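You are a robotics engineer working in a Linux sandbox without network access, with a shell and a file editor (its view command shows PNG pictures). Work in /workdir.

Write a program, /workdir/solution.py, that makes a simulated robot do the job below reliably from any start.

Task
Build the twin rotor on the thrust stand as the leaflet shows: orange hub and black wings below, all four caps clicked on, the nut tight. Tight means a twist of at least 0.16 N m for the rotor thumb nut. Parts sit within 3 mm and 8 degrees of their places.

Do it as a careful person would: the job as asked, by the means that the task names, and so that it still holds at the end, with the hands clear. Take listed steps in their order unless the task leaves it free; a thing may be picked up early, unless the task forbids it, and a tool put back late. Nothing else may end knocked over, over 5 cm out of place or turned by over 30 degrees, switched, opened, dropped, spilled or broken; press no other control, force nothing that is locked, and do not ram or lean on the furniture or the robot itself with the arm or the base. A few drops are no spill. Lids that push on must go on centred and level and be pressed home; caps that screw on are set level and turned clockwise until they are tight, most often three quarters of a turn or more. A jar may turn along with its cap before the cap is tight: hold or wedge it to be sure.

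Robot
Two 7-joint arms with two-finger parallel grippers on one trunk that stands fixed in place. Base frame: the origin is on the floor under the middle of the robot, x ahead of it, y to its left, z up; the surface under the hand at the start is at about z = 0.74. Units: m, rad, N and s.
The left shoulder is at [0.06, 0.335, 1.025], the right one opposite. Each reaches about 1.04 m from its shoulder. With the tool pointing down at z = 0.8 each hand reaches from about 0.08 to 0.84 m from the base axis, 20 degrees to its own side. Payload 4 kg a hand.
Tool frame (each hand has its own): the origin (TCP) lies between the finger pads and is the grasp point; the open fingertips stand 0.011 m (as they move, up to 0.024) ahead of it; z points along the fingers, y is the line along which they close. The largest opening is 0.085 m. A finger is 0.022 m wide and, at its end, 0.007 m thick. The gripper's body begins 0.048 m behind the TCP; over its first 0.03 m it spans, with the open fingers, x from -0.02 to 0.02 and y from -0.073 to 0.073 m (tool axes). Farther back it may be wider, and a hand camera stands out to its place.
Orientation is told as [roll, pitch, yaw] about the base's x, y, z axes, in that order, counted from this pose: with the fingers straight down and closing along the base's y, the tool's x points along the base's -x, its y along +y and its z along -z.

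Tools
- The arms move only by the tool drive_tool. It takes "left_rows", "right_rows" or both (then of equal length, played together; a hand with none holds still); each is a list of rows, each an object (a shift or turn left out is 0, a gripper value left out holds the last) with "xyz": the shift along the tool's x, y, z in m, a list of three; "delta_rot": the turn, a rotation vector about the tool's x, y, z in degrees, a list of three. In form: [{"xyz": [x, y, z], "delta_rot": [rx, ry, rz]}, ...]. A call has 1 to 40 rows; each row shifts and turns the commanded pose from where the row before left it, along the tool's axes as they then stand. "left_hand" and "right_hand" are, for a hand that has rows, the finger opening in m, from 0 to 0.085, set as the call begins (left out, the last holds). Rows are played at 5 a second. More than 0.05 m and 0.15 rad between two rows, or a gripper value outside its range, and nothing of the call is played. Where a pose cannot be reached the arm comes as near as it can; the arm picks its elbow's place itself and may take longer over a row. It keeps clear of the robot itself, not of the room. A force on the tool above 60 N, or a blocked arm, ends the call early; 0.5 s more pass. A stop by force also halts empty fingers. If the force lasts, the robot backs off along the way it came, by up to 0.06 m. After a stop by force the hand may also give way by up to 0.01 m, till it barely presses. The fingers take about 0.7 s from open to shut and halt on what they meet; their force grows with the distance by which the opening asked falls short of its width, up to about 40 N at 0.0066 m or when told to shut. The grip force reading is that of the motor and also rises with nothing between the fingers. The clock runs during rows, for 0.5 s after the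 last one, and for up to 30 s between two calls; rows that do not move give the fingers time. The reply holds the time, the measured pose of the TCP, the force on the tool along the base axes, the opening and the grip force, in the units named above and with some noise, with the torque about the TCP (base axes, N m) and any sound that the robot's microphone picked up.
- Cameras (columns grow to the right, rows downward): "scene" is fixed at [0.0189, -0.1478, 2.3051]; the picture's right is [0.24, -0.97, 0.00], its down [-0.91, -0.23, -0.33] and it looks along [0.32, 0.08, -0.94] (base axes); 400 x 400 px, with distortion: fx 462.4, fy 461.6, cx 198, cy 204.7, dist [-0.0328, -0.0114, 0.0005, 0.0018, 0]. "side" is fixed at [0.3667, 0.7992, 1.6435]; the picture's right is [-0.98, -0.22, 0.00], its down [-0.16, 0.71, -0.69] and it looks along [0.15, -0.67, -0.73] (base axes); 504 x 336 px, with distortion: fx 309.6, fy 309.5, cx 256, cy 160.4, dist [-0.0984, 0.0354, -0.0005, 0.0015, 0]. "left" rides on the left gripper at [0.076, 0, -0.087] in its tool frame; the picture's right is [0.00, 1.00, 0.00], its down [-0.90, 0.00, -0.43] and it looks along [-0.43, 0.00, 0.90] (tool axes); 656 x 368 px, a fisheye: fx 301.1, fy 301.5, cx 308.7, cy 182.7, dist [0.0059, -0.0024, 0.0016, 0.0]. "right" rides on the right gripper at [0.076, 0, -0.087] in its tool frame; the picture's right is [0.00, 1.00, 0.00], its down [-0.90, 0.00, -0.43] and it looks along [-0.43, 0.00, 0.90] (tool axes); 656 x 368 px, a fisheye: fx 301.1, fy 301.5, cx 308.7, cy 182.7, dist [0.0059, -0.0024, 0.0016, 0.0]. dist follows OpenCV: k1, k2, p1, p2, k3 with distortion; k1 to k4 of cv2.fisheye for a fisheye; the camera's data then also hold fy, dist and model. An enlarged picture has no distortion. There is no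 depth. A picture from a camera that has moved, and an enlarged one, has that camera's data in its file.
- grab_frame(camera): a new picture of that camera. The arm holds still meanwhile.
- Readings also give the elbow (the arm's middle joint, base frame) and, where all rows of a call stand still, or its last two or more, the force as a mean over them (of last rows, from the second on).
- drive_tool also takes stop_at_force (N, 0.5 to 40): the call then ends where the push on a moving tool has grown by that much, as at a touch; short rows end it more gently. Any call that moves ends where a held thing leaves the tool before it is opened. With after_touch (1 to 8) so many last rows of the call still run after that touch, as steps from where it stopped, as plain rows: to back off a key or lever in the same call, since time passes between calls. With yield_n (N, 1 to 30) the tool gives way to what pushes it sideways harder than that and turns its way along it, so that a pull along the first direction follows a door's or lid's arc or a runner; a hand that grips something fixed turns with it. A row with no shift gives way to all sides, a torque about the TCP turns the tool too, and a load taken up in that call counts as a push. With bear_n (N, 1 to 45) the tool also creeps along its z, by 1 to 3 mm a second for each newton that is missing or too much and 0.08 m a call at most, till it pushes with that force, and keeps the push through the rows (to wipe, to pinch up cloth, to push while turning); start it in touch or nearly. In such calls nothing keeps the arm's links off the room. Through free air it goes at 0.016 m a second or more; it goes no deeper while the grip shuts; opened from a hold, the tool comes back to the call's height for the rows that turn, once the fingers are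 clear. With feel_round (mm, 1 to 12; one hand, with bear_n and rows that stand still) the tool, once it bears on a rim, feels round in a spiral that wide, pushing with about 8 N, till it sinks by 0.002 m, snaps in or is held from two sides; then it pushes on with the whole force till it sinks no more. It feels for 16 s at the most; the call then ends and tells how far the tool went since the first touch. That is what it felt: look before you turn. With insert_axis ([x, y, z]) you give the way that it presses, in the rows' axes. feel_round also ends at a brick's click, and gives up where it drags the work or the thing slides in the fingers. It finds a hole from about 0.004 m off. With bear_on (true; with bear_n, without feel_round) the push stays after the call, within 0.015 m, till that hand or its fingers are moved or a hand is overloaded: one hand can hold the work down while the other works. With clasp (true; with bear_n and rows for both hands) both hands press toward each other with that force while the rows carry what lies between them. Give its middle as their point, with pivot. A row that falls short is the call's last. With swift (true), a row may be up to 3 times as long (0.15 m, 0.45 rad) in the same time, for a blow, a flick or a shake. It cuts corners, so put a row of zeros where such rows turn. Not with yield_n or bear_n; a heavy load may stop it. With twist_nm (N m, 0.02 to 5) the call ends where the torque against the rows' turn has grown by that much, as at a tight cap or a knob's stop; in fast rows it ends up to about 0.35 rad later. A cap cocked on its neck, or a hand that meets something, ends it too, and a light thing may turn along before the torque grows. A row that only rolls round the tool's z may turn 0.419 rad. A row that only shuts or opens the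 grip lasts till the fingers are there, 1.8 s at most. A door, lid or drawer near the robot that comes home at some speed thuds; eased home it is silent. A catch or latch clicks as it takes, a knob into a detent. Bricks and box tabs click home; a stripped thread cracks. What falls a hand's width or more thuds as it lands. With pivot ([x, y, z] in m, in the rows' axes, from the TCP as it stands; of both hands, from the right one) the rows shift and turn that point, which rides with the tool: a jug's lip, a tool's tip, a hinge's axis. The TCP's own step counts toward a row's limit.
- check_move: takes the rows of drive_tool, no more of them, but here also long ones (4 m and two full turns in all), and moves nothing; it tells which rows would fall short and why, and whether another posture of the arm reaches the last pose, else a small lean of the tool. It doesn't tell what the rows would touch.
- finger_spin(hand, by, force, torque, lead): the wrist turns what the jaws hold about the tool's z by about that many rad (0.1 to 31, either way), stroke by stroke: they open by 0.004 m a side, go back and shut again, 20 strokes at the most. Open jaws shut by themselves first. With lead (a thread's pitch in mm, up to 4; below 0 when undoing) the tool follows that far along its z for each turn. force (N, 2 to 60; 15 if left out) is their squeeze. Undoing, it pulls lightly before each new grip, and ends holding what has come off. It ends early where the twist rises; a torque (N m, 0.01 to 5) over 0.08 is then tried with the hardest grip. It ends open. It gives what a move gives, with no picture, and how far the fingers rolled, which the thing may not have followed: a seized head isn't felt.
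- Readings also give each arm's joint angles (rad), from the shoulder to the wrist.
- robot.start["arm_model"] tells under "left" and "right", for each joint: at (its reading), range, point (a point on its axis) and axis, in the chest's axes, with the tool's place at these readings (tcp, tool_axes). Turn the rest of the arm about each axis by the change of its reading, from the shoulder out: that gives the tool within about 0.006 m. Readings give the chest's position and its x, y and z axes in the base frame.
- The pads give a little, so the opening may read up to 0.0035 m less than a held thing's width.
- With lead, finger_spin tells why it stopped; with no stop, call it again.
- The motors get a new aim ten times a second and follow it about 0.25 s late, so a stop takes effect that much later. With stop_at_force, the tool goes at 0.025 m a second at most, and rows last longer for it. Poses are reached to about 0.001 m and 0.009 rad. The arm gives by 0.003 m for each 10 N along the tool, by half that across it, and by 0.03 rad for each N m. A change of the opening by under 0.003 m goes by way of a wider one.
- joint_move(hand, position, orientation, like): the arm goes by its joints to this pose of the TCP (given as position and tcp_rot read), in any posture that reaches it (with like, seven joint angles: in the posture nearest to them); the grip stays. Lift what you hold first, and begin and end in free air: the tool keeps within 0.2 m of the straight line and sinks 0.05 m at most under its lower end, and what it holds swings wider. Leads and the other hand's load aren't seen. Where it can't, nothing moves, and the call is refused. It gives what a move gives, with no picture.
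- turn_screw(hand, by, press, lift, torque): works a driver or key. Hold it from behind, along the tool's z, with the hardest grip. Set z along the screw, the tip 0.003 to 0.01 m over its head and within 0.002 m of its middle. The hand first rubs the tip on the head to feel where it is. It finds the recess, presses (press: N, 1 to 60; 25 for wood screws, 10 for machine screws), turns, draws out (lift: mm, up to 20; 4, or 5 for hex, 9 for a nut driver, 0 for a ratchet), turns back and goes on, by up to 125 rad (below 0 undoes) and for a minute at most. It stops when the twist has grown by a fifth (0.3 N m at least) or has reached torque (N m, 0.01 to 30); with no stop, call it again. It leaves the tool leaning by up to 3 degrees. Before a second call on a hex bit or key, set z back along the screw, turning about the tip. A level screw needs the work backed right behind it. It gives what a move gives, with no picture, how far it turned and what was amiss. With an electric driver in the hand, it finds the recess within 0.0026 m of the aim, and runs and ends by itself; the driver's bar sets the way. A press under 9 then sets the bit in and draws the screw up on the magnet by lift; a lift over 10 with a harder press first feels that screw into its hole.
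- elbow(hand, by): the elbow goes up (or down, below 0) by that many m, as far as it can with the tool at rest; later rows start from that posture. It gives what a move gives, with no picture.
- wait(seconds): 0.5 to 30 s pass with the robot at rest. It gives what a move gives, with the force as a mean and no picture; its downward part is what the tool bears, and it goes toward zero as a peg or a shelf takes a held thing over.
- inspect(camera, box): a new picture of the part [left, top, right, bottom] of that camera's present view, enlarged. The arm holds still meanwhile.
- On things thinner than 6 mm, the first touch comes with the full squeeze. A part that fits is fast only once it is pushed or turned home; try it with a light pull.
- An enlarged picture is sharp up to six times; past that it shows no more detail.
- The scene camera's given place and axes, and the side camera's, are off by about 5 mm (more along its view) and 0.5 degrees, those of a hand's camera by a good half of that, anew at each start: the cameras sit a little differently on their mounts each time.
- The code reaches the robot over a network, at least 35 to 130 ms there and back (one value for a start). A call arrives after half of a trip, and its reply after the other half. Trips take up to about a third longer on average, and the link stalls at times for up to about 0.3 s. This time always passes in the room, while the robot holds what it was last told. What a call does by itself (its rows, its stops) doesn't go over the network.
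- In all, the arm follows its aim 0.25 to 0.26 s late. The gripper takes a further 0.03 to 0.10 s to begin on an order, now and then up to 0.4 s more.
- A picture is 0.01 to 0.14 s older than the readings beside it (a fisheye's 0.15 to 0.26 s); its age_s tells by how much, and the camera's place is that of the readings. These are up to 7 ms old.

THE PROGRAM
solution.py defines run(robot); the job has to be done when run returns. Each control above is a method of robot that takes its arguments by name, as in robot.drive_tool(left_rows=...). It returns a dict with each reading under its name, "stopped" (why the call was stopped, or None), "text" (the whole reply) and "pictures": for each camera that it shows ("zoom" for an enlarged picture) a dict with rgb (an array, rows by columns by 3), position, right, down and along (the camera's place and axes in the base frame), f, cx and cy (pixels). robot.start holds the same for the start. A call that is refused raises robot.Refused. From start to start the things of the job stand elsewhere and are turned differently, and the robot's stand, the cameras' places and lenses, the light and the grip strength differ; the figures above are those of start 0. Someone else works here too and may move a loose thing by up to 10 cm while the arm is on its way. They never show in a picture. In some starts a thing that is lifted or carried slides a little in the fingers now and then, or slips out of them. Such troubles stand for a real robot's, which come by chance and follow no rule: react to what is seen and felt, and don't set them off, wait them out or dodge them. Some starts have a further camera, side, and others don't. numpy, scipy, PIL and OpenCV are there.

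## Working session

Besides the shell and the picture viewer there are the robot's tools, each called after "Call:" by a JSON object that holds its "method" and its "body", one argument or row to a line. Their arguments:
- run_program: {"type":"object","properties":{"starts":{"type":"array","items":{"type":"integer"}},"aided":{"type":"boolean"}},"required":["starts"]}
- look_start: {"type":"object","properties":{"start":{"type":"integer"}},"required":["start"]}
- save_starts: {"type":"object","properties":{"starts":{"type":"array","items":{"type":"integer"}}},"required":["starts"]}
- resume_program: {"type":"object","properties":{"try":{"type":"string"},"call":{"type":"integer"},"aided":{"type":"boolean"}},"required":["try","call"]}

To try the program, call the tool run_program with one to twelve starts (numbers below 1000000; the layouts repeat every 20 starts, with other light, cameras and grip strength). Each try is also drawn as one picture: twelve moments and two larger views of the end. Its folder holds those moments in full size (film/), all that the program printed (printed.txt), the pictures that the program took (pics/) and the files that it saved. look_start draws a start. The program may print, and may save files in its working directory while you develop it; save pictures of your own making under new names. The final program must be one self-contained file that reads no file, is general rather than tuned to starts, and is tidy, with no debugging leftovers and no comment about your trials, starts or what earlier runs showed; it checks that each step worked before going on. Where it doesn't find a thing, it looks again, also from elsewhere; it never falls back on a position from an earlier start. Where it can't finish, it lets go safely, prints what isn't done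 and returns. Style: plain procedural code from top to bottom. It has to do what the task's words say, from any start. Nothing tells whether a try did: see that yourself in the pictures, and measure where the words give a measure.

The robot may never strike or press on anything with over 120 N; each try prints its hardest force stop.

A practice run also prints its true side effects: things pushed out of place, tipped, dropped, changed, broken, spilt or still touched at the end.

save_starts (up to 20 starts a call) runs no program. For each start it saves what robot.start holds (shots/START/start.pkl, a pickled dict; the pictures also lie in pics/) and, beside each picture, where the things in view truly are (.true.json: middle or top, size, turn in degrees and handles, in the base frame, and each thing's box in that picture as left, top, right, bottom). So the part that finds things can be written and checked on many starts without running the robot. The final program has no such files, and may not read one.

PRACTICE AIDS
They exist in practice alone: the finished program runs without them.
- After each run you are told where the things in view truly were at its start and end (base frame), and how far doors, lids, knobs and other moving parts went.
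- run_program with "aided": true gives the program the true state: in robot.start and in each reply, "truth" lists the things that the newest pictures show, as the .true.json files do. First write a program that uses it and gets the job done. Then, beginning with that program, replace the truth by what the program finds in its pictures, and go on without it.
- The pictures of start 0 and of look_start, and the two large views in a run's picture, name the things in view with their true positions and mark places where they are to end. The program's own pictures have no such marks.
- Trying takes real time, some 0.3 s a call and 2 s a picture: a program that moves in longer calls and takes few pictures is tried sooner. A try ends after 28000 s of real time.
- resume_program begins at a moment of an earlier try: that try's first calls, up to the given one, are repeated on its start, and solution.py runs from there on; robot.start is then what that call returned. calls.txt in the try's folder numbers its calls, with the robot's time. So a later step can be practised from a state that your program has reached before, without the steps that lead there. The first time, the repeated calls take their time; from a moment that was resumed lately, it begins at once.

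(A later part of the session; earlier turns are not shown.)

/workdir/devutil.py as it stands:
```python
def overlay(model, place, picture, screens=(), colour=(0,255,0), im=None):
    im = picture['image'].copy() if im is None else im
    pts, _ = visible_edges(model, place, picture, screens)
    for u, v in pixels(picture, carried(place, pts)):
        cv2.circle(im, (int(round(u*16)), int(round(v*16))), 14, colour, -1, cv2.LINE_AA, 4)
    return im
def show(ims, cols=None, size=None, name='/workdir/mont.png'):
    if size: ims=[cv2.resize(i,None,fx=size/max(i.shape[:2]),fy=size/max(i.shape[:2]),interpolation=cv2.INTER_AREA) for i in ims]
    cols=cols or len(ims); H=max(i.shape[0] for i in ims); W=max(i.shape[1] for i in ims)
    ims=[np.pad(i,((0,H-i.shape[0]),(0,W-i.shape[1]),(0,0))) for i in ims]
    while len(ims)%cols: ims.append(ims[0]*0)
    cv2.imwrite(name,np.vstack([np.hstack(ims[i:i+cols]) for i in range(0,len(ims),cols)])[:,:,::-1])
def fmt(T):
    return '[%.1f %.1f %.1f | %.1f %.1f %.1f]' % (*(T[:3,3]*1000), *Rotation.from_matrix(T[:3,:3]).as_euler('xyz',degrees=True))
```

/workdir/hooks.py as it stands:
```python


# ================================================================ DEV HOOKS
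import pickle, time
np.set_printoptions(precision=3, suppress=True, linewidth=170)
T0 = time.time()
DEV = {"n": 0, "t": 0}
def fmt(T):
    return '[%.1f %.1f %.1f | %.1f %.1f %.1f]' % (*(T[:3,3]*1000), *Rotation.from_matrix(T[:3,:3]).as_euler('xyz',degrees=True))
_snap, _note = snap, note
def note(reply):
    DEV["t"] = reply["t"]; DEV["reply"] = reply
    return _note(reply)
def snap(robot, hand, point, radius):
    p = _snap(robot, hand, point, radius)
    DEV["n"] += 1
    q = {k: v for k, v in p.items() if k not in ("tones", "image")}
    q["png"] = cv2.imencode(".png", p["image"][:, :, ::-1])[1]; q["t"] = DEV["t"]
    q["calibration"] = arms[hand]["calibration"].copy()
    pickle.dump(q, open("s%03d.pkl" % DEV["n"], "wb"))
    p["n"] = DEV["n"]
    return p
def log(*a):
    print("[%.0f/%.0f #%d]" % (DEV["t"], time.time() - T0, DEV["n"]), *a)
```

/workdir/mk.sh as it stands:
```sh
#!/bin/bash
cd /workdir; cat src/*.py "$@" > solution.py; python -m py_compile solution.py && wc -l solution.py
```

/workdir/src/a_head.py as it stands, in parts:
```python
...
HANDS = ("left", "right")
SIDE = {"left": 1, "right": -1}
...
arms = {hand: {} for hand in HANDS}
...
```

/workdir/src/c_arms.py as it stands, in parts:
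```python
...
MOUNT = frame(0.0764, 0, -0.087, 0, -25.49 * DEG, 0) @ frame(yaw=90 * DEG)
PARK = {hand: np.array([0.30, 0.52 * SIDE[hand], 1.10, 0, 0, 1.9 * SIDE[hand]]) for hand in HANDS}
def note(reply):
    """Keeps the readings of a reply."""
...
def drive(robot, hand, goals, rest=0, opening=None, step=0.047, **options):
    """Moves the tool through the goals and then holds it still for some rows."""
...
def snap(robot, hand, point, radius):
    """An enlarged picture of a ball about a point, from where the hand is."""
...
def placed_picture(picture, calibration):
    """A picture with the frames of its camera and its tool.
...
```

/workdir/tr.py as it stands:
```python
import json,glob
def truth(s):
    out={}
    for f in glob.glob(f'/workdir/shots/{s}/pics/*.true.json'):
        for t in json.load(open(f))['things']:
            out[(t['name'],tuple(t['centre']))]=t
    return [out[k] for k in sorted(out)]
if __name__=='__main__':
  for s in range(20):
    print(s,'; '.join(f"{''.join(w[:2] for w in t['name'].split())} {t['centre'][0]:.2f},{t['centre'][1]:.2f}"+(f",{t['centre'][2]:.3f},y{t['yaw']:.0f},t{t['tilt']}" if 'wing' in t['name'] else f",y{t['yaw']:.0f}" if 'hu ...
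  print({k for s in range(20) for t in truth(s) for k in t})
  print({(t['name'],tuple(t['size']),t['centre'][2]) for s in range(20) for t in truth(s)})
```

Call:
{"method": "run_program", "body": {
  "starts": [1,2,3,4]
}}

```text
start 1: the program crashed; ended at 8 s after 3 calls; force stops 0; side effects: none; picture: runs/009_start1/film.png
truly, at the start (base frame, m): ring motor middle [0.55, -0.002, 0.75], turned 149.0 degrees; orange rotor hub middle [0.29, 0.247, 0.757], turned 37.0 degrees; black rotor wing middle [0.478, 0.475, 0.744], turned -75.0 degrees; black rotor wing middle [0.575, 0.4, 0.744], turned 99.0 degrees; spacer sleeve middle [0.48, 0.168, 0.75], turned 140.0 degrees; ring motor middle [0.371, -0.275, 0.75], turned -89.0 degrees; blue rotor hub middle [0.474, -0.409, 0.757], turned -35.0 degrees; white rotor wing middle [0.656, -0.281, 0.744], turned -53.0 degrees; white rotor wing middle [0.248, -0.207, 0.744], turned -73.0 degrees; solar panel middle [0.649, -0.1, 0.748], turned -61.0 degrees; pin cap middle [0.342, 0.119, 0.747], turned 18.0 degrees; pin cap middle [0.265, 0.352, 0.747], turned -111.0 degrees; pin cap middle [0.461, -0.114, 0.747], turned 0.0 degrees; pin cap middle [0.269, -0.407, 0.747], turned -61.0 degrees; rotor thumb nut middle [0.585, 0.112, 0.748], turned -107.0 degrees; wing rest middle [0.485, 0.295, 0.745], turned 90.0 degrees
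truly, at the end (base frame, m): ring motor middle [0.55, -0.002, 0.75], turned 149.0 degrees; orange rotor hub middle [0.29, 0.247, 0.757], turned 37.0 degrees; black rotor wing middle [0.478, 0.475, 0.744], turned -75.0 degrees; black rotor wing middle [0.575, 0.4, 0.744], turned 99.0 degrees; spacer sleeve middle [0.48, 0.168, 0.75], turned 140.0 degrees; ring motor middle [0.371, -0.275, 0.75], turned -89.0 degrees; blue rotor hub middle [0.474, -0.409, 0.757], turned -35.0 degrees; white rotor wing middle [0.656, -0.281, 0.744], turned -53.0 degrees; white rotor wing middle [0.248, -0.207, 0.744], turned -73.0 degrees; solar panel middle [0.649, -0.1, 0.748], turned -61.0 degrees; pin cap middle [0.342, 0.119, 0.747], turned 18.0 degrees; pin cap middle [0.265, 0.352, 0.747], turned -111.0 degrees; pin cap middle [0.461, -0.114, 0.747], turned 0.0 degrees; pin cap middle [0.269, -0.407, 0.747], turned -61.0 degrees; rotor thumb nut middle [0.585, 0.112, 0.748], turned -107.0 degrees; wing rest middle [0.485, 0.295, 0.745], turned 90.0 degrees
[0/0 #0] start 6855.356915473938
Traceback (most recent call last):
  File "solution.py", line 481, in run
    snap(robot, hand, (arms[hand]["tool"] @ MOUNT @ [0, 0, 1, 1])[:3], 1)
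    ~~~~^^^^^^^^^^^^^^^^^^^^^^^^^^^^^^^^^^^^^^^^^^^^^^^^^^^^^^^^^^^^^^^^^
  File "solution.py", line 460, in snap
    p = _snap(robot, hand, point, radius)
  File "solution.py", line 292, in snap
    zoom = note(robot.inspect(camera=hand, box=box))["pictures"]["zoom"]
           ~~~~^^^^^^^^^^^^^^^^^^^^^^^^^^^^^^^^^^^^^
  File "solution.py", line 457, in note
    DEV["t"] = reply["t"]; DEV["reply"] = reply
               ~~~~~^^^^^
KeyError: 't'

start 2: the program crashed; ended at 7 s after 3 calls; force stops 0; side effects: none; picture: runs/009_start2/film.png
truly, at the start (base frame, m): ring motor middle [0.454, 0.211, 0.75], turned 144.0 degrees; orange rotor hub middle [0.43, 0.473, 0.757], turned 133.0 degrees; black rotor wing middle [0.711, 0.148, 0.744], turned -34.0 degrees; black rotor wing middle [0.763, 0.36, 0.744], turned 79.0 degrees; spacer sleeve middle [0.4, 0.287, 0.75], turned 64.0 degrees; ring motor middle [0.66, -0.077, 0.75], turned 95.0 degrees; blue rotor hub middle [0.788, -0.216, 0.757], turned 101.0 degrees; white rotor wing middle [0.418, -0.256, 0.744], turned -89.0 degrees; white rotor wing middle [0.451, 0.047, 0.744], turned 24.0 degrees; solar panel middle [0.812, -0.099, 0.748], turned -157.0 degrees; pin cap middle [0.601, 0.406, 0.747], turned 15.0 degrees; pin cap middle [0.468, 0.351, 0.747], turned 61.0 degrees; pin cap middle [0.475, -0.392, 0.747], turned 0.0 degrees; pin cap middle [0.587, -0.145, 0.747], turned 55.0 degrees; rotor thumb nut middle [0.511, -0.293, 0.748], turned 108.0 degrees; wing rest middle [0.635, -0.255, 0.745], turned -90.0 degrees
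truly, at the end (base frame, m): ring motor middle [0.454, 0.211, 0.75], turned 144.0 degrees; orange rotor hub middle [0.43, 0.473, 0.757], turned 133.0 degrees; black rotor wing middle [0.711, 0.148, 0.744], turned -34.0 degrees; black rotor wing middle [0.763, 0.36, 0.744], turned 79.0 degrees; spacer sleeve middle [0.4, 0.287, 0.75], turned 64.0 degrees; ring motor middle [0.66, -0.077, 0.75], turned 95.0 degrees; blue rotor hub middle [0.788, -0.216, 0.757], turned 101.0 degrees; white rotor wing middle [0.418, -0.256, 0.744], turned -89.0 degrees; white rotor wing middle [0.451, 0.047, 0.744], turned 24.0 degrees; solar panel middle [0.812, -0.099, 0.748], turned -157.0 degrees; pin cap middle [0.601, 0.406, 0.747], turned 15.0 degrees; pin cap middle [0.468, 0.351, 0.747], turned 61.0 degrees; pin cap middle [0.475, -0.392, 0.747], turned 0.0 degrees; pin cap middle [0.587, -0.145, 0.747], turned 55.0 degrees; rotor thumb nut middle [0.511, -0.293, 0.748], turned 108.0 degrees; wing rest middle [0.635, 0.295, 0.745], turned 90.0 degrees
[0/0 #0] start 6855.497275114059
Traceback (most recent call last):
  File "solution.py", line 481, in run
    snap(robot, hand, (arms[hand]["tool"] @ MOUNT @ [0, 0, 1, 1])[:3], 1)
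    ~~~~^^^^^^^^^^^^^^^^^^^^^^^^^^^^^^^^^^^^^^^^^^^^^^^^^^^^^^^^^^^^^^^^^
  File "solution.py", line 460, in snap
    p = _snap(robot, hand, point, radius)
  File "solution.py", line 292, in snap
    zoom = note(robot.inspect(camera=hand, box=box))["pictures"]["zoom"]
           ~~~~^^^^^^^^^^^^^^^^^^^^^^^^^^^^^^^^^^^^^
  File "solution.py", line 457, in note
    DEV["t"] = reply["t"]; DEV["reply"] = reply
               ~~~~~^^^^^
KeyError: 't'

start 3: the program crashed; ended at 7 s after 3 calls; force stops 0; side effects: none; picture: runs/009_start3/film.png
truly, at the start (base frame, m): ring motor middle [0.347, 0.134, 0.75], turned 104.0 degrees; orange rotor hub middle [0.457, 0.247, 0.757], turned 88.0 degrees; black rotor wing middle [0.604, 0.284, 0.751], turned 121.0 degrees; black rotor wing middle [0.464, 0.493, 0.744], turned 159.0 degrees; spacer sleeve middle [0.457, 0.011, 0.75], turned -14.0 degrees; ring motor middle [0.48, 0.134, 0.75], turned 80.0 degrees; blue rotor hub middle [0.432, -0.32, 0.757], turned -30.0 degrees; white rotor wing middle [0.714, -0.052, 0.744], turned 98.0 degrees; white rotor wing middle [0.755, -0.296, 0.744], turned -134.0 degrees; solar panel middle [0.63, -0.114, 0.748], turned 1.0 degrees; pin cap middle [0.729, 0.092, 0.747], turned -137.0 degrees; pin cap middle [0.685, 0.406, 0.747], turned 92.0 degrees; pin cap middle [0.486, 0.056, 0.747], turned -86.0 degrees; pin cap middle [0.425, -0.2, 0.747], turned 90.0 degrees; rotor thumb nut middle [0.354, -0.214, 0.748], turned 30.0 degrees
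truly, at the end (base frame, m): ring motor middle [0.347, 0.134, 0.75], turned 104.0 degrees; orange rotor hub middle [0.457, 0.247, 0.757], turned 88.0 degrees; black rotor wing middle [0.604, 0.284, 0.751], turned 121.0 degrees; black rotor wing middle [0.464, 0.493, 0.744], turned 159.0 degrees; spacer sleeve middle [0.457, 0.011, 0.75], turned -14.0 degrees; ring motor middle [0.48, 0.134, 0.75], turned 80.0 degrees; blue rotor hub middle [0.432, -0.32, 0.757], turned -30.0 degrees; white rotor wing middle [0.714, -0.052, 0.744], turned 98.0 degrees; white rotor wing middle [0.755, -0.296, 0.744], turned -134.0 degrees; solar panel middle [0.63, -0.114, 0.748], turned 1.0 degrees; pin cap middle [0.729, 0.092, 0.747], turned -137.0 degrees; pin cap middle [0.685, 0.406, 0.747], turned 92.0 degrees; pin cap middle [0.486, 0.056, 0.747], turned -86.0 degrees; pin cap middle [0.425, -0.2, 0.747], turned 90.0 degrees; rotor thumb nut middle [0.354, -0.214, 0.748], turned 30.0 degrees; wing rest middle [0.583, 0.29, 0.745], turned 90.0 degrees
[0/0 #0] start 6855.773069620132
Traceback (most recent call last):
  File "solution.py", line 481, in run
    snap(robot, hand, (arms[hand]["tool"] @ MOUNT @ [0, 0, 1, 1])[:3], 1)
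    ~~~~^^^^^^^^^^^^^^^^^^^^^^^^^^^^^^^^^^^^^^^^^^^^^^^^^^^^^^^^^^^^^^^^^
  File "solution.py", line 460, in snap
    p = _snap(robot, hand, point, radius)
  File "solution.py", line 292, in snap
    zoom = note(robot.inspect(camera=hand, box=box))["pictures"]["zoom"]
           ~~~~^^^^^^^^^^^^^^^^^^^^^^^^^^^^^^^^^^^^^
  File "solution.py", line 457, in note
    DEV["t"] = reply["t"]; DEV["reply"] = reply
               ~~~~~^^^^^
KeyError: 't'

start 4: the program crashed; ended at 7 s after 3 calls; force stops 0; side effects: none; picture: runs/009_start4/film.png
truly, at the start (base frame, m): ring motor middle [0.472, -0.055, 0.75], turned -50.0 degrees; orange rotor hub middle [0.441, 0.36, 0.757], turned 4.0 degrees; black rotor wing middle [0.737, -0.048, 0.748], turned -167.0 degrees; black rotor wing middle [0.676, 0.428, 0.744], turned 87.0 degrees; spacer sleeve middle [0.454, 0.169, 0.75], turned -119.0 degrees; ring motor middle [0.61, -0.162, 0.75], turned 152.0 degrees; blue rotor hub middle [0.761, -0.246, 0.757], turned -15.0 degrees; white rotor wing middle [0.494, -0.541, 0.744], turned -49.0 degrees; white rotor wing middle [0.437, -0.193, 0.744], turned 44.0 degrees; solar panel middle [0.573, 0.1, 0.748], turned 31.0 degrees; pin cap middle [0.458, 0.444, 0.747], turned -121.0 degrees; pin cap middle [0.774, 0.301, 0.747], turned 80.0 degrees; pin cap middle [0.476, -0.383, 0.747], turned 9.0 degrees; pin cap middle [0.77, -0.435, 0.747], turned 167.0 degrees; rotor thumb nut middle [0.747, -0.167, 0.748], turned -18.0 degrees
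truly, at the end (base frame, m): ring motor middle [0.472, -0.055, 0.75], turned -50.0 degrees; orange rotor hub middle [0.441, 0.36, 0.757], turned 4.0 degrees; black rotor wing middle [0.737, -0.048, 0.748], turned -167.0 degrees; black rotor wing middle [0.676, 0.428, 0.744], turned 87.0 degrees; spacer sleeve middle [0.454, 0.169, 0.75], turned -119.0 degrees; ring motor middle [0.61, -0.162, 0.75], turned 152.0 degrees; blue rotor hub middle [0.761, -0.246, 0.757], turned -15.0 degrees; white rotor wing middle [0.494, -0.541, 0.744], turned -49.0 degrees; white rotor wing middle [0.437, -0.193, 0.744], turned 44.0 degrees; solar panel middle [0.573, 0.1, 0.748], turned 31.0 degrees; pin cap middle [0.458, 0.444, 0.747], turned -121.0 degrees; pin cap middle [0.774, 0.301, 0.747], turned 80.0 degrees; pin cap middle [0.476, -0.383, 0.747], turned 9.0 degrees; pin cap middle [0.77, -0.435, 0.747], turned 167.0 degrees; rotor thumb nut middle [0.747, -0.167, 0.748], turned -18.0 degrees; wing rest middle [0.635, 0.245, 0.745], turned 90.0 degrees
[0/0 #0] start 6855.856523036957
Traceback (most recent call last):
  File "solution.py", line 481, in run
    snap(robot, hand, (arms[hand]["tool"] @ MOUNT @ [0, 0, 1, 1])[:3], 1)
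    ~~~~^^^^^^^^^^^^^^^^^^^^^^^^^^^^^^^^^^^^^^^^^^^^^^^^^^^^^^^^^^^^^^^^^
  File "solution.py", line 460, in snap
    p = _snap(robot, hand, point, radius)
  File "solution.py", line 292, in snap
    zoom = note(robot.inspect(camera=hand, box=box))["pictures"]["zoom"]
           ~~~~^^^^^^^^^^^^^^^^^^^^^^^^^^^^^^^^^^^^^
  File "solution.py", line 457, in note
    DEV["t"] = reply["t"]; DEV["reply"] = reply
               ~~~~~^^^^^
KeyError: 't'
```

```bash
cd /workdir; ls runs; df -h . | tail -1
```

```text
002_start0
003_start0
004_start0
005_start0
006_start0
007_start0
008_start0
009_start1
009_start2
009_start3
009_start4
/dev/vda        252G  1.6G   80G   2% /
```

```bash
cd /workdir; sed -i 's/zoom = note(robot.inspect(camera=hand, box=box))\["pictures"\]\["zoom"\]/zoom = robot.inspect(camera=hand, box=box)["pictures"]["zoom"]/' src/c_arms.py
cat > t1.py <<'EOF'
def run(robot):
    for arm in arms.values():
        arm.update(pose=np.zeros(6), calibration=np.zeros(9))
    note(robot.start)
    t0 = time.time() % 10000
    drive(robot, "right", [PARK["right"]])
    for hand in HANDS:
        s = SIDE[hand]
        for x, y in ((0.38, 0.40), (0.62, 0.40), (0.62, 0.10), (0.38, 0.10)):
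            goal = np.array([x, y * s, 1.07, 0, 0, s * np.pi / 2])
            r = drive(robot, hand, [goal], rest=2)
            snap(robot, hand, (arms[hand]["tool"] @ MOUNT @ [0, 0, 1, 1])[:3], 1)
            if r["stopped"] or np.abs(arms[hand]["pose"] - goal).max() > 0.012: log(hand, r["stopped"], (arms[hand]["pose"] - goal) * 1000, arms[hand]["joints"])
        drive(robot, hand, [PARK[hand]])
    log(arms["left"]["joints"], arms["right"]["joints"], t0)
EOF
./mk.sh hooks.py t1.py; rm -rf runs/009*
```

```text
484 solution.py
```

Call:
{"method": "run_program", "body": {
  "starts": [0,1,4,6,7,8,9,11,13,14,17,19]
}}

```text
start 0: the program ran to its end; ended at 30 s after 19 calls; force stops 0; side effects: none; picture: runs/010_start0/film.png
truly, at the start (base frame, m): ring motor middle [0.381, -0.043, 0.75], turned 1.0 degrees; orange rotor hub middle [0.617, 0.228, 0.757], turned 19.0 degrees; black rotor wing middle [0.385, 0.061, 0.744], turned 1.0 degrees; black rotor wing middle [0.483, 0.388, 0.746], turned 78.0 degrees; spacer sleeve middle [0.477, -0.072, 0.75], turned 12.0 degrees; ring motor middle [0.479, 0.124, 0.75], turned 113.0 degrees; blue rotor hub middle [0.614, -0.453, 0.757], turned 102.0 degrees; white rotor wing middle [0.443, -0.418, 0.744], turned -115.0 degrees; white rotor wing middle [0.79, -0.267, 0.744], turned -72.0 degrees; solar panel middle [0.757, 0.002, 0.748], turned -19.0 degrees; pin cap middle [0.56, 0.419, 0.747], turned 77.0 degrees; pin cap middle [0.362, 0.119, 0.747], turned -121.0 degrees; pin cap middle [0.334, -0.174, 0.747], turned 17.0 degrees; pin cap middle [0.476, -0.017, 0.747], turned -136.0 degrees; rotor thumb nut middle [0.648, 0.032, 0.748], turned -130.0 degrees; wing rest middle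 [0.47, 0.249, 0.745], turned 78.0 degrees
truly, at the end (base frame, m): ring motor middle [0.381, -0.043, 0.75], turned 1.0 degrees; orange rotor hub middle [0.617, 0.228, 0.757], turned 19.0 degrees; black rotor wing middle [0.385, 0.061, 0.744], turned 1.0 degrees; black rotor wing middle [0.483, 0.388, 0.746], turned 78.0 degrees; spacer sleeve middle [0.477, -0.072, 0.75], turned 12.0 degrees; ring motor middle [0.479, 0.124, 0.75], turned 113.0 degrees; blue rotor hub middle [0.614, -0.453, 0.757], turned 102.0 degrees; white rotor wing middle [0.443, -0.418, 0.744], turned -115.0 degrees; white rotor wing middle [0.79, -0.267, 0.744], turned -72.0 degrees; solar panel middle [0.757, 0.002, 0.748], turned -19.0 degrees; pin cap middle [0.56, 0.419, 0.747], turned 77.0 degrees; pin cap middle [0.362, 0.119, 0.747], turned -121.0 degrees; pin cap middle [0.334, -0.174, 0.747], turned 17.0 degrees; pin cap middle [0.476, -0.017, 0.747], turned -136.0 degrees; rotor thumb nut middle [0.648, 0.032, 0.748], turned -130.0 degrees
[30/53 #8] [-0.201 -0.033  0.463  1.726  0.012  1.443  1.901] [-0.581 -0.012  0.087  1.7   -0.002  1.456  1.908] 6931.698878288269

start 1: the program ran to its end; ended at 30 s after 19 calls; force stops 0; side effects: none; picture: runs/010_start1/film.png
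truly, at the start (base frame, m): ring motor middle [0.55, -0.002, 0.75], turned 149.0 degrees; orange rotor hub middle [0.29, 0.247, 0.757], turned 37.0 degrees; black rotor wing middle [0.478, 0.475, 0.744], turned -75.0 degrees; black rotor wing middle [0.575, 0.4, 0.744], turned 99.0 degrees; spacer sleeve middle [0.48, 0.168, 0.75], turned 140.0 degrees; ring motor middle [0.371, -0.275, 0.75], turned -89.0 degrees; blue rotor hub middle [0.474, -0.409, 0.757], turned -35.0 degrees; white rotor wing middle [0.656, -0.281, 0.744], turned -53.0 degrees; white rotor wing middle [0.248, -0.207, 0.744], turned -73.0 degrees; solar panel middle [0.649, -0.1, 0.748], turned -61.0 degrees; pin cap middle [0.342, 0.119, 0.747], turned 18.0 degrees; pin cap middle [0.265, 0.352, 0.747], turned -111.0 degrees; pin cap middle [0.461, -0.114, 0.747], turned 0.0 degrees; pin cap middle [0.269, -0.407, 0.747], turned -61.0 degrees; rotor thumb nut middle [0.585, 0.112, 0.748], turned -107.0 degrees; wing rest middle [0.485, 0.295, 0.745], turned 90.0 degrees
truly, at the end (base frame, m): ring motor middle [0.55, -0.002, 0.75], turned 149.0 degrees; orange rotor hub middle [0.29, 0.247, 0.757], turned 37.0 degrees; black rotor wing middle [0.478, 0.475, 0.744], turned -75.0 degrees; black rotor wing middle [0.575, 0.4, 0.744], turned 99.0 degrees; spacer sleeve middle [0.48, 0.168, 0.75], turned 140.0 degrees; ring motor middle [0.371, -0.275, 0.75], turned -89.0 degrees; blue rotor hub middle [0.474, -0.409, 0.757], turned -35.0 degrees; white rotor wing middle [0.656, -0.281, 0.744], turned -53.0 degrees; white rotor wing middle [0.248, -0.207, 0.744], turned -73.0 degrees; solar panel middle [0.649, -0.1, 0.748], turned -61.0 degrees; pin cap middle [0.342, 0.119, 0.747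], turned 18.0 degrees; pin cap middle [0.265, 0.352, 0.747], turned -111.0 degrees; pin cap middle [0.461, -0.114, 0.747], turned 0.0 degrees; pin cap middle [0.269, -0.407, 0.747], turned -61.0 degrees; rotor thumb nut middle [0.585, 0.112, 0.748], turned -107.0 degrees
[30/49 #8] [-0.215 -0.035  0.442  1.721  0.016  1.454  1.895] [ 0.318 -0.077  0.932  1.726  0.063  1.459  1.843] 6981.4925191402435

start 4: the program ran to its end; ended at 29 s after 19 calls; force stops 0; side effects: none; picture: runs/010_start4/film.png
truly, at the start (base frame, m): ring motor middle [0.472, -0.055, 0.75], turned -50.0 degrees; orange rotor hub middle [0.441, 0.36, 0.757], turned 4.0 degrees; black rotor wing middle [0.737, -0.048, 0.748], turned -167.0 degrees; black rotor wing middle [0.676, 0.428, 0.744], turned 87.0 degrees; spacer sleeve middle [0.454, 0.169, 0.75], turned -119.0 degrees; ring motor middle [0.61, -0.162, 0.75], turned 152.0 degrees; blue rotor hub middle [0.761, -0.246, 0.757], turned -15.0 degrees; white rotor wing middle [0.494, -0.541, 0.744], turned -49.0 degrees; white rotor wing middle [0.437, -0.193, 0.744], turned 44.0 degrees; solar panel middle [0.573, 0.1, 0.748], turned 31.0 degrees; pin cap middle [0.458, 0.444, 0.747], turned -121.0 degrees; pin cap middle [0.774, 0.301, 0.747], turned 80.0 degrees; pin cap middle [0.476, -0.383, 0.747], turned 9.0 degrees; pin cap middle [0.77, -0.435, 0.747], turned 167.0 degrees; rotor thumb nut middle [0.747, -0.167, 0.748], turned -18.0 degrees
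truly, at the end (base frame, m): ring motor middle [0.472, -0.055, 0.75], turned -50.0 degrees; orange rotor hub middle [0.441, 0.36, 0.757], turned 4.0 degrees; black rotor wing middle [0.737, -0.048, 0.748], turned -167.0 degrees; black rotor wing middle [0.676, 0.428, 0.744], turned 87.0 degrees; spacer sleeve middle [0.454, 0.169, 0.75], turned -119.0 degrees; ring motor middle [0.61, -0.162, 0.75], turned 152.0 degrees; blue rotor hub middle [0.761, -0.246, 0.757], turned -15.0 degrees; white rotor wing middle [0.494, -0.541, 0.744], turned -49.0 degrees; white rotor wing middle [0.437, -0.193, 0.744], turned 44.0 degrees; solar panel middle [0.573, 0.1, 0.748], turned 31.0 degrees; pin cap middle [0.458, 0.444, 0.747], turned -121.0 degrees; pin cap middle [0.774, 0.301, 0.747], turned 80.0 degrees; pin cap middle [0.476, -0.383, 0.747], turned 9.0 degrees; pin cap middle [0.77, -0.435, 0.747], turned 167.0 degrees; rotor thumb nut middle [0.747, -0.167, 0.748], turned -18.0 degrees
[29/52 #8] [ 0.347 -0.07   0.97   1.726  0.059  1.45   1.859] [ 0.415 -0.079  1.014  1.73   0.068  1.456  1.831] 6931.6558129787445

start 6: the program ran to its end; ended at 31 s after 19 calls; force stops 0; side effects: none; picture: runs/010_start6/film.png
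truly, at the start (base frame, m): ring motor middle [0.387, -0.246, 0.75], turned 159.0 degrees; orange rotor hub middle [0.407, 0.114, 0.757], turned -10.0 degrees; black rotor wing middle [0.402, 0.431, 0.744], turned -146.0 degrees; black rotor wing middle [0.531, 0.234, 0.748], turned -102.0 degrees; spacer sleeve middle [0.462, -0.129, 0.75], turned -108.0 degrees; ring motor middle [0.475, -0.186, 0.75], turned 16.0 degrees; blue rotor hub middle [0.354, -0.39, 0.757], turned -77.0 degrees; white rotor wing middle [0.606, -0.209, 0.746], turned -96.0 degrees; white rotor wing middle [0.713, -0.066, 0.744], turned 79.0 degrees; solar panel middle [0.823, -0.103, 0.748], turned 78.0 degrees; pin cap middle [0.61, 0.163, 0.747], turned 122.0 degrees; pin cap middle [0.379, 0.028, 0.747], turned -81.0 degrees; pin cap middle [0.461, -0.262, 0.747], turned -6.0 degrees; pin cap middle [0.69, -0.175, 0.747], turned 21.0 degrees; rotor thumb nut middle [0.389, -0.028, 0.748], turned 42.0 degrees; wing rest middle [0.556, 0.294, 0.745], turned 80.0 degrees
truly, at the end (base frame, m): ring motor middle [0.387, -0.246, 0.75], turned 159.0 degrees; orange rotor hub middle [0.407, 0.114, 0.757], turned -10.0 degrees; black rotor wing middle [0.402, 0.431, 0.744], turned -146.0 degrees; black rotor wing middle [0.531, 0.234, 0.748], turned -102.0 degrees; spacer sleeve middle [0.462, -0.129, 0.75], turned -108.0 degrees; ring motor middle [0.475, -0.186, 0.75], turned 16.0 degrees; blue rotor hub middle [0.354, -0.39, 0.757], turned -77.0 degrees; white rotor wing middle [0.606, -0.209, 0.746], turned -96.0 degrees; white rotor wing middle [0.713, -0.066, 0.744], turned 79.0 degrees; solar panel middle [0.823, -0.103, 0.748], turned 78.0 degrees; pin cap middle [0.61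, 0.163, 0.747], turned 122.0 degrees; pin cap middle [0.379, 0.028, 0.747], turned -81.0 degrees; pin cap middle [0.461, -0.262, 0.747], turned -6.0 degrees; pin cap middle [0.69, -0.175, 0.747], turned 21.0 degrees; rotor thumb nut middle [0.389, -0.028, 0.748], turned 42.0 degrees
[25/47 #7] right None [  0.7   -47.4     0.4     0.      0.      4.796] [ 3.061 -0.97   1.702  0.754  1.054  1.918  0.852]
[31/56 #8] [ 0.028 -0.038  0.675  1.719  0.024  1.454  1.89 ] [ 1.374 -0.778  1.033  1.731  0.67   1.812  0.934] 6934.974990606308

start 7: the program ran to its end; ended at 30 s after 19 calls; force stops 0; side effects: none; picture: runs/010_start7/film.png
truly, at the start (base frame, m): ring motor middle [0.432, 0.179, 0.75], turned -161.0 degrees; orange rotor hub middle [0.601, 0.258, 0.757], turned -171.0 degrees; black rotor wing middle [0.337, 0.458, 0.744], turned 103.0 degrees; black rotor wing middle [0.524, 0.029, 0.745], turned -86.0 degrees; spacer sleeve middle [0.287, 0.161, 0.75], turned -122.0 degrees; ring motor middle [0.31, -0.284, 0.75], turned 82.0 degrees; blue rotor hub middle [0.741, -0.177, 0.757], turned 164.0 degrees; white rotor wing middle [0.3, 0.025, 0.744], turned 43.0 degrees; white rotor wing middle [0.458, -0.318, 0.751], turned -152.0 degrees; solar panel middle [0.654, -0.026, 0.748], turned 66.0 degrees; pin cap middle [0.336, 0.142, 0.747], turned 149.0 degrees; pin cap middle [0.593, 0.145, 0.747], turned -54.0 degrees; pin cap middle [0.36, -0.206, 0.747], turned 79.0 degrees; pin cap middle [0.374, -0.093, 0.747], turned -118.0 degrees; rotor thumb nut middle [0.633, 0.08, 0.748], turned -2.0 degrees
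truly, at the end (base frame, m): ring motor middle [0.432, 0.179, 0.75], turned -161.0 degrees; orange rotor hub middle [0.601, 0.258, 0.757], turned -171.0 degrees; black rotor wing middle [0.337, 0.458, 0.744], turned 103.0 degrees; black rotor wing middle [0.524, 0.029, 0.745], turned -86.0 degrees; spacer sleeve middle [0.287, 0.161, 0.75], turned -122.0 degrees; ring motor middle [0.31, -0.284, 0.75], turned 82.0 degrees; blue rotor hub middle [0.741, -0.177, 0.757], turned 164.0 degrees; white rotor wing middle [0.3, 0.025, 0.744], turned 43.0 degrees; white rotor wing middle [0.458, -0.318, 0.751], turned -152.0 degrees; solar panel middle [0.654, -0.026, 0.748], turned 66.0 degrees; pin cap middle [0.336, 0.142, 0.747], turned 149.0 degrees; pin cap middle [0.593, 0.145, 0.747], turned -54.0 degrees; pin cap middle [0.36, -0.206, 0.747], turned 79.0 degrees; pin cap middle [0.374, -0.093, 0.747], turned -118.0 degrees; rotor thumb nut middle [0.633, 0.08, 0.748], turned -2.0 degrees
[30/47 #8] [ 0.401 -0.065  1.028  1.712  0.054  1.464  1.861] [ 0.374 -0.075  0.979  1.728  0.066  1.449  1.84 ] 7027.143121957779

start 8: the program ran to its end; ended at 29 s after 19 calls; force stops 0; side effects: none; picture: runs/010_start8/film.png
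truly, at the start (base frame, m): ring motor middle [0.528, -0.058, 0.75], turned -141.0 degrees; orange rotor hub middle [0.694, 0.4, 0.757], turned 61.0 degrees; black rotor wing middle [0.475, 0.171, 0.744], turned 95.0 degrees; black rotor wing middle [0.63, 0.082, 0.744], turned 179.0 degrees; spacer sleeve middle [0.68, -0.058, 0.75], turned 59.0 degrees; ring motor middle [0.414, -0.089, 0.75], turned 22.0 degrees; blue rotor hub middle [0.673, -0.188, 0.757], turned 62.0 degrees; white rotor wing middle [0.418, -0.222, 0.744], turned 71.0 degrees; white rotor wing middle [0.781, -0.453, 0.744], turned -140.0 degrees; solar panel middle [0.86, -0.17, 0.748], turned -58.0 degrees; pin cap middle [0.686, 0.02, 0.747], turned -50.0 degrees; pin cap middle [0.587, 0.041, 0.747], turned -178.0 degrees; pin cap middle [0.548, -0.22, 0.747], turned -78.0 degrees; pin cap middle [0.477, -0.482, 0.747], turned 139.0 degrees; rotor thumb nut middle [0.775, -0.019, 0.748], turned -144.0 degrees
truly, at the end (base frame, m): ring motor middle [0.528, -0.058, 0.75], turned -141.0 degrees; orange rotor hub middle [0.694, 0.4, 0.757], turned 61.0 degrees; black rotor wing middle [0.475, 0.171, 0.744], turned 95.0 degrees; black rotor wing middle [0.63, 0.082, 0.744], turned 179.0 degrees; spacer sleeve middle [0.68, -0.058, 0.75], turned 59.0 degrees; ring motor middle [0.414, -0.089, 0.75], turned 22.0 degrees; blue rotor hub middle [0.673, -0.188, 0.757], turned 62.0 degrees; white rotor wing middle [0.418, -0.222, 0.744], turned 71.0 degrees; white rotor wing middle [0.781, -0.453, 0.744], turned -140.0 degrees; solar panel middle [0.86, -0.17, 0.748], turned -58.0 degrees; pin cap middle [0.686, 0.02, 0.747], turned -50.0 degrees; pin cap middle [0.587, 0.041, 0.747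], turned -178.0 degrees; pin cap middle [0.548, -0.22, 0.747], turned -78.0 degrees; pin cap middle [0.477, -0.482, 0.747], turned 139.0 degrees; rotor thumb nut middle [0.775, -0.019, 0.748], turned -144.0 degrees
[29/51 #8] [ 0.625 -0.133  1.178  1.733  0.12   1.457  1.777] [ 0.424 -0.077  1.03   1.735  0.068  1.443  1.841] 6929.4822742938995

start 9: the program ran to its end; ended at 29 s after 19 calls; force stops 0; side effects: none; picture: runs/010_start9/film.png
truly, at the start (base frame, m): ring motor middle [0.47, 0.269, 0.75], turned -113.0 degrees; orange rotor hub middle [0.428, 0.439, 0.757], turned -122.0 degrees; black rotor wing middle [0.56, 0.333, 0.751], turned 111.0 degrees; black rotor wing middle [0.579, 0.534, 0.744], turned 119.0 degrees; spacer sleeve middle [0.624, 0.088, 0.75], turned -147.0 degrees; ring motor middle [0.454, -0.245, 0.75], turned 100.0 degrees; blue rotor hub middle [0.543, -0.048, 0.757], turned -133.0 degrees; white rotor wing middle [0.384, 0.051, 0.744], turned 148.0 degrees; white rotor wing middle [0.382, 0.225, 0.744], turned 107.0 degrees; solar panel middle [0.76, 0.088, 0.748], turned 158.0 degrees; pin cap middle [0.345, 0.342, 0.747], turned 175.0 degrees; pin cap middle [0.734, 0.235, 0.747], turned 68.0 degrees; pin cap middle [0.451, -0.083, 0.747], turned -57.0 degrees; pin cap middle [0.491, -0.116, 0.747], turned 171.0 degrees; rotor thumb nut middle [0.706, -0.106, 0.748], turned -72.0 degrees; wing rest middle [0.585, -0.205, 0.745], turned -90.0 degrees
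truly, at the end (base frame, m): ring motor middle [0.47, 0.269, 0.75], turned -113.0 degrees; orange rotor hub middle [0.428, 0.439, 0.757], turned -122.0 degrees; black rotor wing middle [0.56, 0.333, 0.751], turned 111.0 degrees; black rotor wing middle [0.579, 0.534, 0.744], turned 119.0 degrees; spacer sleeve middle [0.624, 0.088, 0.75], turned -147.0 degrees; ring motor middle [0.454, -0.245, 0.75], turned 100.0 degrees; blue rotor hub middle [0.543, -0.048, 0.757], turned -133.0 degrees; white rotor wing middle [0.384, 0.051, 0.744], turned 148.0 degrees; white rotor wing middle [0.382, 0.225, 0.744], turned 107.0 degrees; solar panel middle [0.76, 0.088, 0.748], turned 158.0 degrees; pin cap middle [0.345, 0.342, 0.747], turned 175.0 degrees; pin cap middle [0.734, 0.235, 0.747], turned 68.0 degrees; pin cap middle [0.451, -0.083, 0.747], turned -57.0 degrees; pin cap middle [0.491, -0.116, 0.747], turned 171.0 degrees; rotor thumb nut middle [0.706, -0.106, 0.748], turned -72.0 degrees
[29/47 #8] [-1.019  0.002 -0.344  1.695  0.002  1.449  1.925] [ 0.178 -0.058  0.815  1.728  0.038  1.452  1.876] 7022.47242307663

start 11: the program ran to its end; ended at 30 s after 19 calls; force stops 0; side effects: none; picture: runs/010_start11/film.png
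truly, at the start (base frame, m): ring motor middle [0.462, 0.043, 0.75], turned 168.0 degrees; orange rotor hub middle [0.541, 0.195, 0.757], turned 37.0 degrees; black rotor wing middle [0.496, 0.404, 0.744], turned 14.0 degrees; black rotor wing middle [0.768, 0.437, 0.746], turned 61.0 degrees; spacer sleeve middle [0.444, 0.142, 0.75], turned -73.0 degrees; ring motor middle [0.917, -0.054, 0.75], turned -180.0 degrees; blue rotor hub middle [0.488, -0.162, 0.757], turned 107.0 degrees; white rotor wing middle [0.846, 0.104, 0.744], turned 28.0 degrees; white rotor wing middle [0.631, -0.322, 0.744], turned -73.0 degrees; solar panel middle [0.774, 0.255, 0.748], turned -14.0 degrees; pin cap middle [0.536, 0.28, 0.747], turned 26.0 degrees; pin cap middle [0.454, 0.204, 0.747], turned 73.0 degrees; pin cap middle [0.751, 0.02, 0.747], turned -85.0 degrees; pin cap middle [0.6, -0.171, 0.747], turned -154.0 degrees; rotor thumb nut middle [0.586, -0.117, 0.748], turned -56.0 degrees; wing rest middle [0.685, -0.155, 0.745], turned -90.0 degrees
truly, at the end (base frame, m): ring motor middle [0.462, 0.043, 0.75], turned 168.0 degrees; orange rotor hub middle [0.541, 0.195, 0.757], turned 37.0 degrees; black rotor wing middle [0.496, 0.404, 0.744], turned 14.0 degrees; black rotor wing middle [0.768, 0.437, 0.746], turned 61.0 degrees; spacer sleeve middle [0.444, 0.142, 0.75], turned -73.0 degrees; ring motor middle [0.917, -0.054, 0.75], turned -180.0 degrees; blue rotor hub middle [0.488, -0.162, 0.757], turned 107.0 degrees; white rotor wing middle [0.846, 0.104, 0.744], turned 28.0 degrees; white rotor wing middle [0.631, -0.322, 0.744], turned -73.0 degrees; solar panel middle [0.774, 0.255, 0.748], turned -14.0 degrees; pin cap middle [0.536, 0.28, 0.747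], turned 26.0 degrees; pin cap middle [0.454, 0.204, 0.747], turned 73.0 degrees; pin cap middle [0.751, 0.02, 0.747], turned -85.0 degrees; pin cap middle [0.6, -0.171, 0.747], turned -154.0 degrees; rotor thumb nut middle [0.586, -0.117, 0.748], turned -56.0 degrees
[30/51 #8] [-0.269 -0.023  0.394  1.712  0.01   1.452  1.908] [-0.342 -0.024  0.321  1.702  0.007  1.461  1.909] 6977.133446216583

start 13: the program ran to its end; ended at 30 s after 19 calls; force stops 0; side effects: none; picture: runs/010_start13/film.png
truly, at the start (base frame, m): ring motor middle [0.381, -0.219, 0.75], turned 12.0 degrees; orange rotor hub middle [0.274, 0.094, 0.757], turned 112.0 degrees; black rotor wing middle [0.385, 0.219, 0.751], turned 109.0 degrees; black rotor wing middle [0.563, 0.377, 0.744], turned 82.0 degrees; spacer sleeve middle [0.277, 0.275, 0.75], turned 166.0 degrees; ring motor middle [0.357, 0.043, 0.75], turned 146.0 degrees; blue rotor hub middle [0.46, -0.316, 0.757], turned 1.0 degrees; white rotor wing middle [0.679, -0.301, 0.746], turned -89.0 degrees; white rotor wing middle [0.579, -0.238, 0.751], turned -83.0 degrees; solar panel middle [0.676, 0.05, 0.748], turned 106.0 degrees; pin cap middle [0.631, 0.211, 0.747], turned 28.0 degrees; pin cap middle [0.291, 0.345, 0.747], turned 29.0 degrees; pin cap middle [0.346, 0.099, 0.747], turned -84.0 degrees; pin cap middle [0.587, -0.031, 0.747], turned 143.0 degrees; rotor thumb nut middle [0.469, -0.082, 0.748], turned -136.0 degrees; wing rest middle [0.609, -0.219, 0.745], turned -83.0 degrees
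truly, at the end (base frame, m): ring motor middle [0.381, -0.219, 0.75], turned 12.0 degrees; orange rotor hub middle [0.274, 0.094, 0.757], turned 112.0 degrees; black rotor wing middle [0.385, 0.219, 0.751], turned 109.0 degrees; black rotor wing middle [0.563, 0.377, 0.744], turned 82.0 degrees; spacer sleeve middle [0.277, 0.275, 0.75], turned 166.0 degrees; ring motor middle [0.357, 0.043, 0.75], turned 146.0 degrees; blue rotor hub middle [0.46, -0.316, 0.757], turned 1.0 degrees; white rotor wing middle [0.679, -0.301, 0.746], turned -89.0 degrees; white rotor wing middle [0.579, -0.238, 0.751], turned -83.0 degrees; solar panel middle [0.676, 0.05, 0.748], turned 106.0 degrees; pin cap middle [0.631, 0.211, 0.747], turned 28.0 degrees; pin cap middle [0.291, 0.345, 0.747], turned 29.0 degrees; pin cap middle [0.346, 0.099, 0.747], turned -84.0 degrees; pin cap middle [0.587, -0.031, 0.747], turned 143.0 degrees; rotor thumb nut middle [0.469, -0.082, 0.748], turned -136.0 degrees
[30/50 #8] [ 0.227 -0.056  0.86   1.719  0.044  1.456  1.868] [-0.653 -0.017  0.017  1.71  -0.003  1.449  1.911] 6978.367654323578

start 14: the program ran to its end; ended at 32 s after 19 calls; force stops 0; side effects: none; picture: runs/010_start14/film.png
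truly, at the start (base frame, m): ring motor middle [0.305, 0.018, 0.75], turned 85.0 degrees; orange rotor hub middle [0.568, 0.338, 0.757], turned 54.0 degrees; black rotor wing middle [0.422, 0.15, 0.751], turned 112.0 degrees; black rotor wing middle [0.476, 0.183, 0.751], turned 112.0 degrees; spacer sleeve middle [0.43, -0.005, 0.75], turned -55.0 degrees; ring motor middle [0.492, -0.44, 0.75], turned 129.0 degrees; blue rotor hub middle [0.622, -0.168, 0.757], turned 74.0 degrees; white rotor wing middle [0.63, 0.094, 0.744], turned 131.0 degrees; white rotor wing middle [0.348, -0.291, 0.744], turned -55.0 degrees; solar panel middle [0.618, -0.055, 0.748], turned -80.0 degrees; pin cap middle [0.307, 0.401, 0.747], turned -30.0 degrees; pin cap middle [0.398, 0.329, 0.747], turned 71.0 degrees; pin cap middle [0.414, -0.118, 0.747], turned -116.0 degrees; pin cap middle [0.406, -0.169, 0.747], turned -112.0 degrees; rotor thumb nut middle [0.362, -0.061, 0.748], turned 60.0 degrees; wing rest middle [0.453, 0.156, 0.745], turned 112.0 degrees
truly, at the end (base frame, m): ring motor middle [0.305, 0.018, 0.75], turned 85.0 degrees; orange rotor hub middle [0.568, 0.338, 0.757], turned 54.0 degrees; black rotor wing middle [0.422, 0.15, 0.751], turned 112.0 degrees; black rotor wing middle [0.476, 0.183, 0.751], turned 112.0 degrees; spacer sleeve middle [0.43, -0.005, 0.75], turned -55.0 degrees; ring motor middle [0.492, -0.44, 0.75], turned 129.0 degrees; blue rotor hub middle [0.622, -0.168, 0.757], turned 74.0 degrees; white rotor wing middle [0.63, 0.094, 0.744], turned 131.0 degrees; white rotor wing middle [0.348, -0.291, 0.744], turned -55.0 degrees; solar panel middle [0.618, -0.055, 0.748], turned -80.0 degrees; pin cap middle [0.307, 0.401, 0.747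], turned -30.0 degrees; pin cap middle [0.398, 0.329, 0.747], turned 71.0 degrees; pin cap middle [0.414, -0.118, 0.747], turned -116.0 degrees; pin cap middle [0.406, -0.169, 0.747], turned -112.0 degrees; rotor thumb nut middle [0.362, -0.061, 0.748], turned 60.0 degrees
[32/48 #8] [-0.199 -0.026  0.469  1.714  0.014  1.454  1.901] [ 0.375 -0.068  1.004  1.724  0.056  1.454  1.857] 7023.7223398685455

start 17: the program ran to its end; ended at 29 s after 19 calls; force stops 0; side effects: none; picture: runs/010_start17/film.png
truly, at the start (base frame, m): ring motor middle [0.515, 0.065, 0.75], turned -107.0 degrees; orange rotor hub middle [0.669, 0.198, 0.757], turned 108.0 degrees; black rotor wing middle [0.764, 0.133, 0.744], turned -102.0 degrees; black rotor wing middle [0.662, 0.432, 0.751], turned 71.0 degrees; spacer sleeve middle [0.456, 0.552, 0.75], turned 119.0 degrees; ring motor middle [0.48, 0.186, 0.75], turned -140.0 degrees; blue rotor hub middle [0.435, -0.003, 0.757], turned -172.0 degrees; white rotor wing middle [0.474, -0.217, 0.744], turned -24.0 degrees; white rotor wing middle [0.551, -0.366, 0.744], turned 7.0 degrees; solar panel middle [0.739, -0.017, 0.748], turned -66.0 degrees; pin cap middle [0.465, 0.366, 0.747], turned -98.0 degrees; pin cap middle [0.615, 0.275, 0.747], turned -42.0 degrees; pin cap middle [0.756, -0.105, 0.747], turned -2.0 degrees; pin cap middle [0.364, -0.226, 0.747], turned 152.0 degrees; rotor thumb nut middle [0.549, -0.08, 0.748], turned -86.0 degrees
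truly, at the end (base frame, m): ring motor middle [0.515, 0.065, 0.75], turned -107.0 degrees; orange rotor hub middle [0.669, 0.198, 0.757], turned 108.0 degrees; black rotor wing middle [0.764, 0.133, 0.744], turned -102.0 degrees; black rotor wing middle [0.662, 0.432, 0.751], turned 71.0 degrees; spacer sleeve middle [0.456, 0.552, 0.75], turned 119.0 degrees; ring motor middle [0.48, 0.186, 0.75], turned -140.0 degrees; blue rotor hub middle [0.435, -0.003, 0.757], turned -172.0 degrees; white rotor wing middle [0.474, -0.217, 0.744], turned -24.0 degrees; white rotor wing middle [0.551, -0.366, 0.744], turned 7.0 degrees; solar panel middle [0.739, -0.017, 0.748], turned -66.0 degrees; pin cap middle [0.465, 0.366, 0.747], turned -98.0 degrees; pin cap middle [0.615, 0.275, 0.747], turned -42.0 degrees; pin cap middle [0.756, -0.105, 0.747], turned -2.0 degrees; pin cap middle [0.364, -0.226, 0.747], turned 152.0 degrees; rotor thumb nut middle [0.549, -0.08, 0.748], turned -86.0 degrees
[29/49 #8] [ 0.176 -0.054  0.794  1.712  0.04   1.463  1.855] [ 0.545 -0.122  1.11   1.742  0.11   1.454  1.792] 6976.023405075073

start 19: the program ran to its end; ended at 31 s after 19 calls; force stops 0; side effects: none; picture: runs/010_start19/film.png
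truly, at the start (base frame, m): ring motor middle [0.563, 0.137, 0.75], turned 94.0 degrees; orange rotor hub middle [0.566, 0.381, 0.757], turned 119.0 degrees; black rotor wing middle [0.358, 0.402, 0.751], turned 85.0 degrees; black rotor wing middle [0.435, 0.253, 0.744], turned -7.0 degrees; spacer sleeve middle [0.571, 0.303, 0.75], turned 21.0 degrees; ring motor middle [0.347, 0.115, 0.75], turned 117.0 degrees; blue rotor hub middle [0.337, -0.003, 0.757], turned -44.0 degrees; white rotor wing middle [0.517, -0.182, 0.746], turned 168.0 degrees; white rotor wing middle [0.403, -0.18, 0.751], turned 82.0 degrees; solar panel middle [0.719, 0.093, 0.748], turned 48.0 degrees; pin cap middle [0.57, 0.227, 0.747], turned -136.0 degrees; pin cap middle [0.256, 0.193, 0.747], turned -128.0 degrees; pin cap middle [0.301, -0.193, 0.747], turned -25.0 degrees; pin cap middle [0.235, -0.299, 0.747], turned -44.0 degrees; rotor thumb nut middle [0.444, -0.349, 0.748], turned 35.0 degrees; wing rest middle [0.458, -0.141, 0.745], turned -98.0 degrees
truly, at the end (base frame, m): ring motor middle [0.563, 0.137, 0.75], turned 94.0 degrees; orange rotor hub middle [0.566, 0.381, 0.757], turned 119.0 degrees; black rotor wing middle [0.358, 0.402, 0.751], turned 85.0 degrees; black rotor wing middle [0.435, 0.253, 0.744], turned -7.0 degrees; spacer sleeve middle [0.571, 0.303, 0.75], turned 21.0 degrees; ring motor middle [0.347, 0.115, 0.75], turned 117.0 degrees; blue rotor hub middle [0.337, -0.003, 0.757], turned -44.0 degrees; white rotor wing middle [0.517, -0.182, 0.746], turned 168.0 degrees; white rotor wing middle [0.403, -0.18, 0.751], turned 82.0 degrees; solar panel middle [0.719, 0.093, 0.748], turned 48.0 degrees; pin cap middle [0.57, 0.227, 0.747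], turned -136.0 degrees; pin cap middle [0.256, 0.193, 0.747], turned -128.0 degrees; pin cap middle [0.301, -0.193, 0.747], turned -25.0 degrees; pin cap middle [0.235, -0.299, 0.747], turned -44.0 degrees; rotor thumb nut middle [0.444, -0.349, 0.748], turned 35.0 degrees; wing rest middle [0.388, 0.384, 0.745], turned 85.0 degrees
[31/47 #8] [ 0.384 -0.089  0.976  1.726  0.077  1.464  1.82 ] [ 0.422 -0.075  1.044  1.724  0.061  1.454  1.861] 7025.280733585358
```

```bash
cd /workdir; ls runs
```

```text
002_start0
003_start0
004_start0
005_start0
006_start0
007_start0
008_start0
010_start0
010_start1
010_start11
010_start13
010_start14
010_start17
010_start19
010_start4
010_start6
010_start7
010_start8
010_start9
```

```bash
cd /workdir; cat > dev.py <<'EOF'
import glob, pickle, sys, time, json
for _f in sorted(glob.glob('/workdir/src/*.py'))+['/workdir/devutil.py']: exec(compile(open(_f).read(),_f,'exec'))
np.set_printoptions(precision=3,suppress=True,linewidth=170)
from tr import truth
def load(f, cal=None):
    q=pickle.load(open(f,'rb')); q['image']=cv2.imdecode(q['png'],1)[:,:,::-1].copy(); q['tones']=np.sqrt(q['image'].astype(np.float32)/255)
    return q if cal is None else placed_picture(q,cal)
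def pics(run, *ns):
    fs=[f'/workdir/runs/{run}/s{n:03d}.pkl' for n in ns] if ns else sorted(glob.glob(f'/workdir/runs/{run}/s[0-9]*.pkl'))
    return [load(f) for f in fs]
EOF
python -c "
exec(open('dev.py').read())
P=pics('010_start11'); print(P[0]['f'],P[0]['centre'],P[0]['image'].shape)
show([p['image'] for p in P],4,500)"
```

```text
330.5 [329.6 327.2] (656, 656, 3)
```

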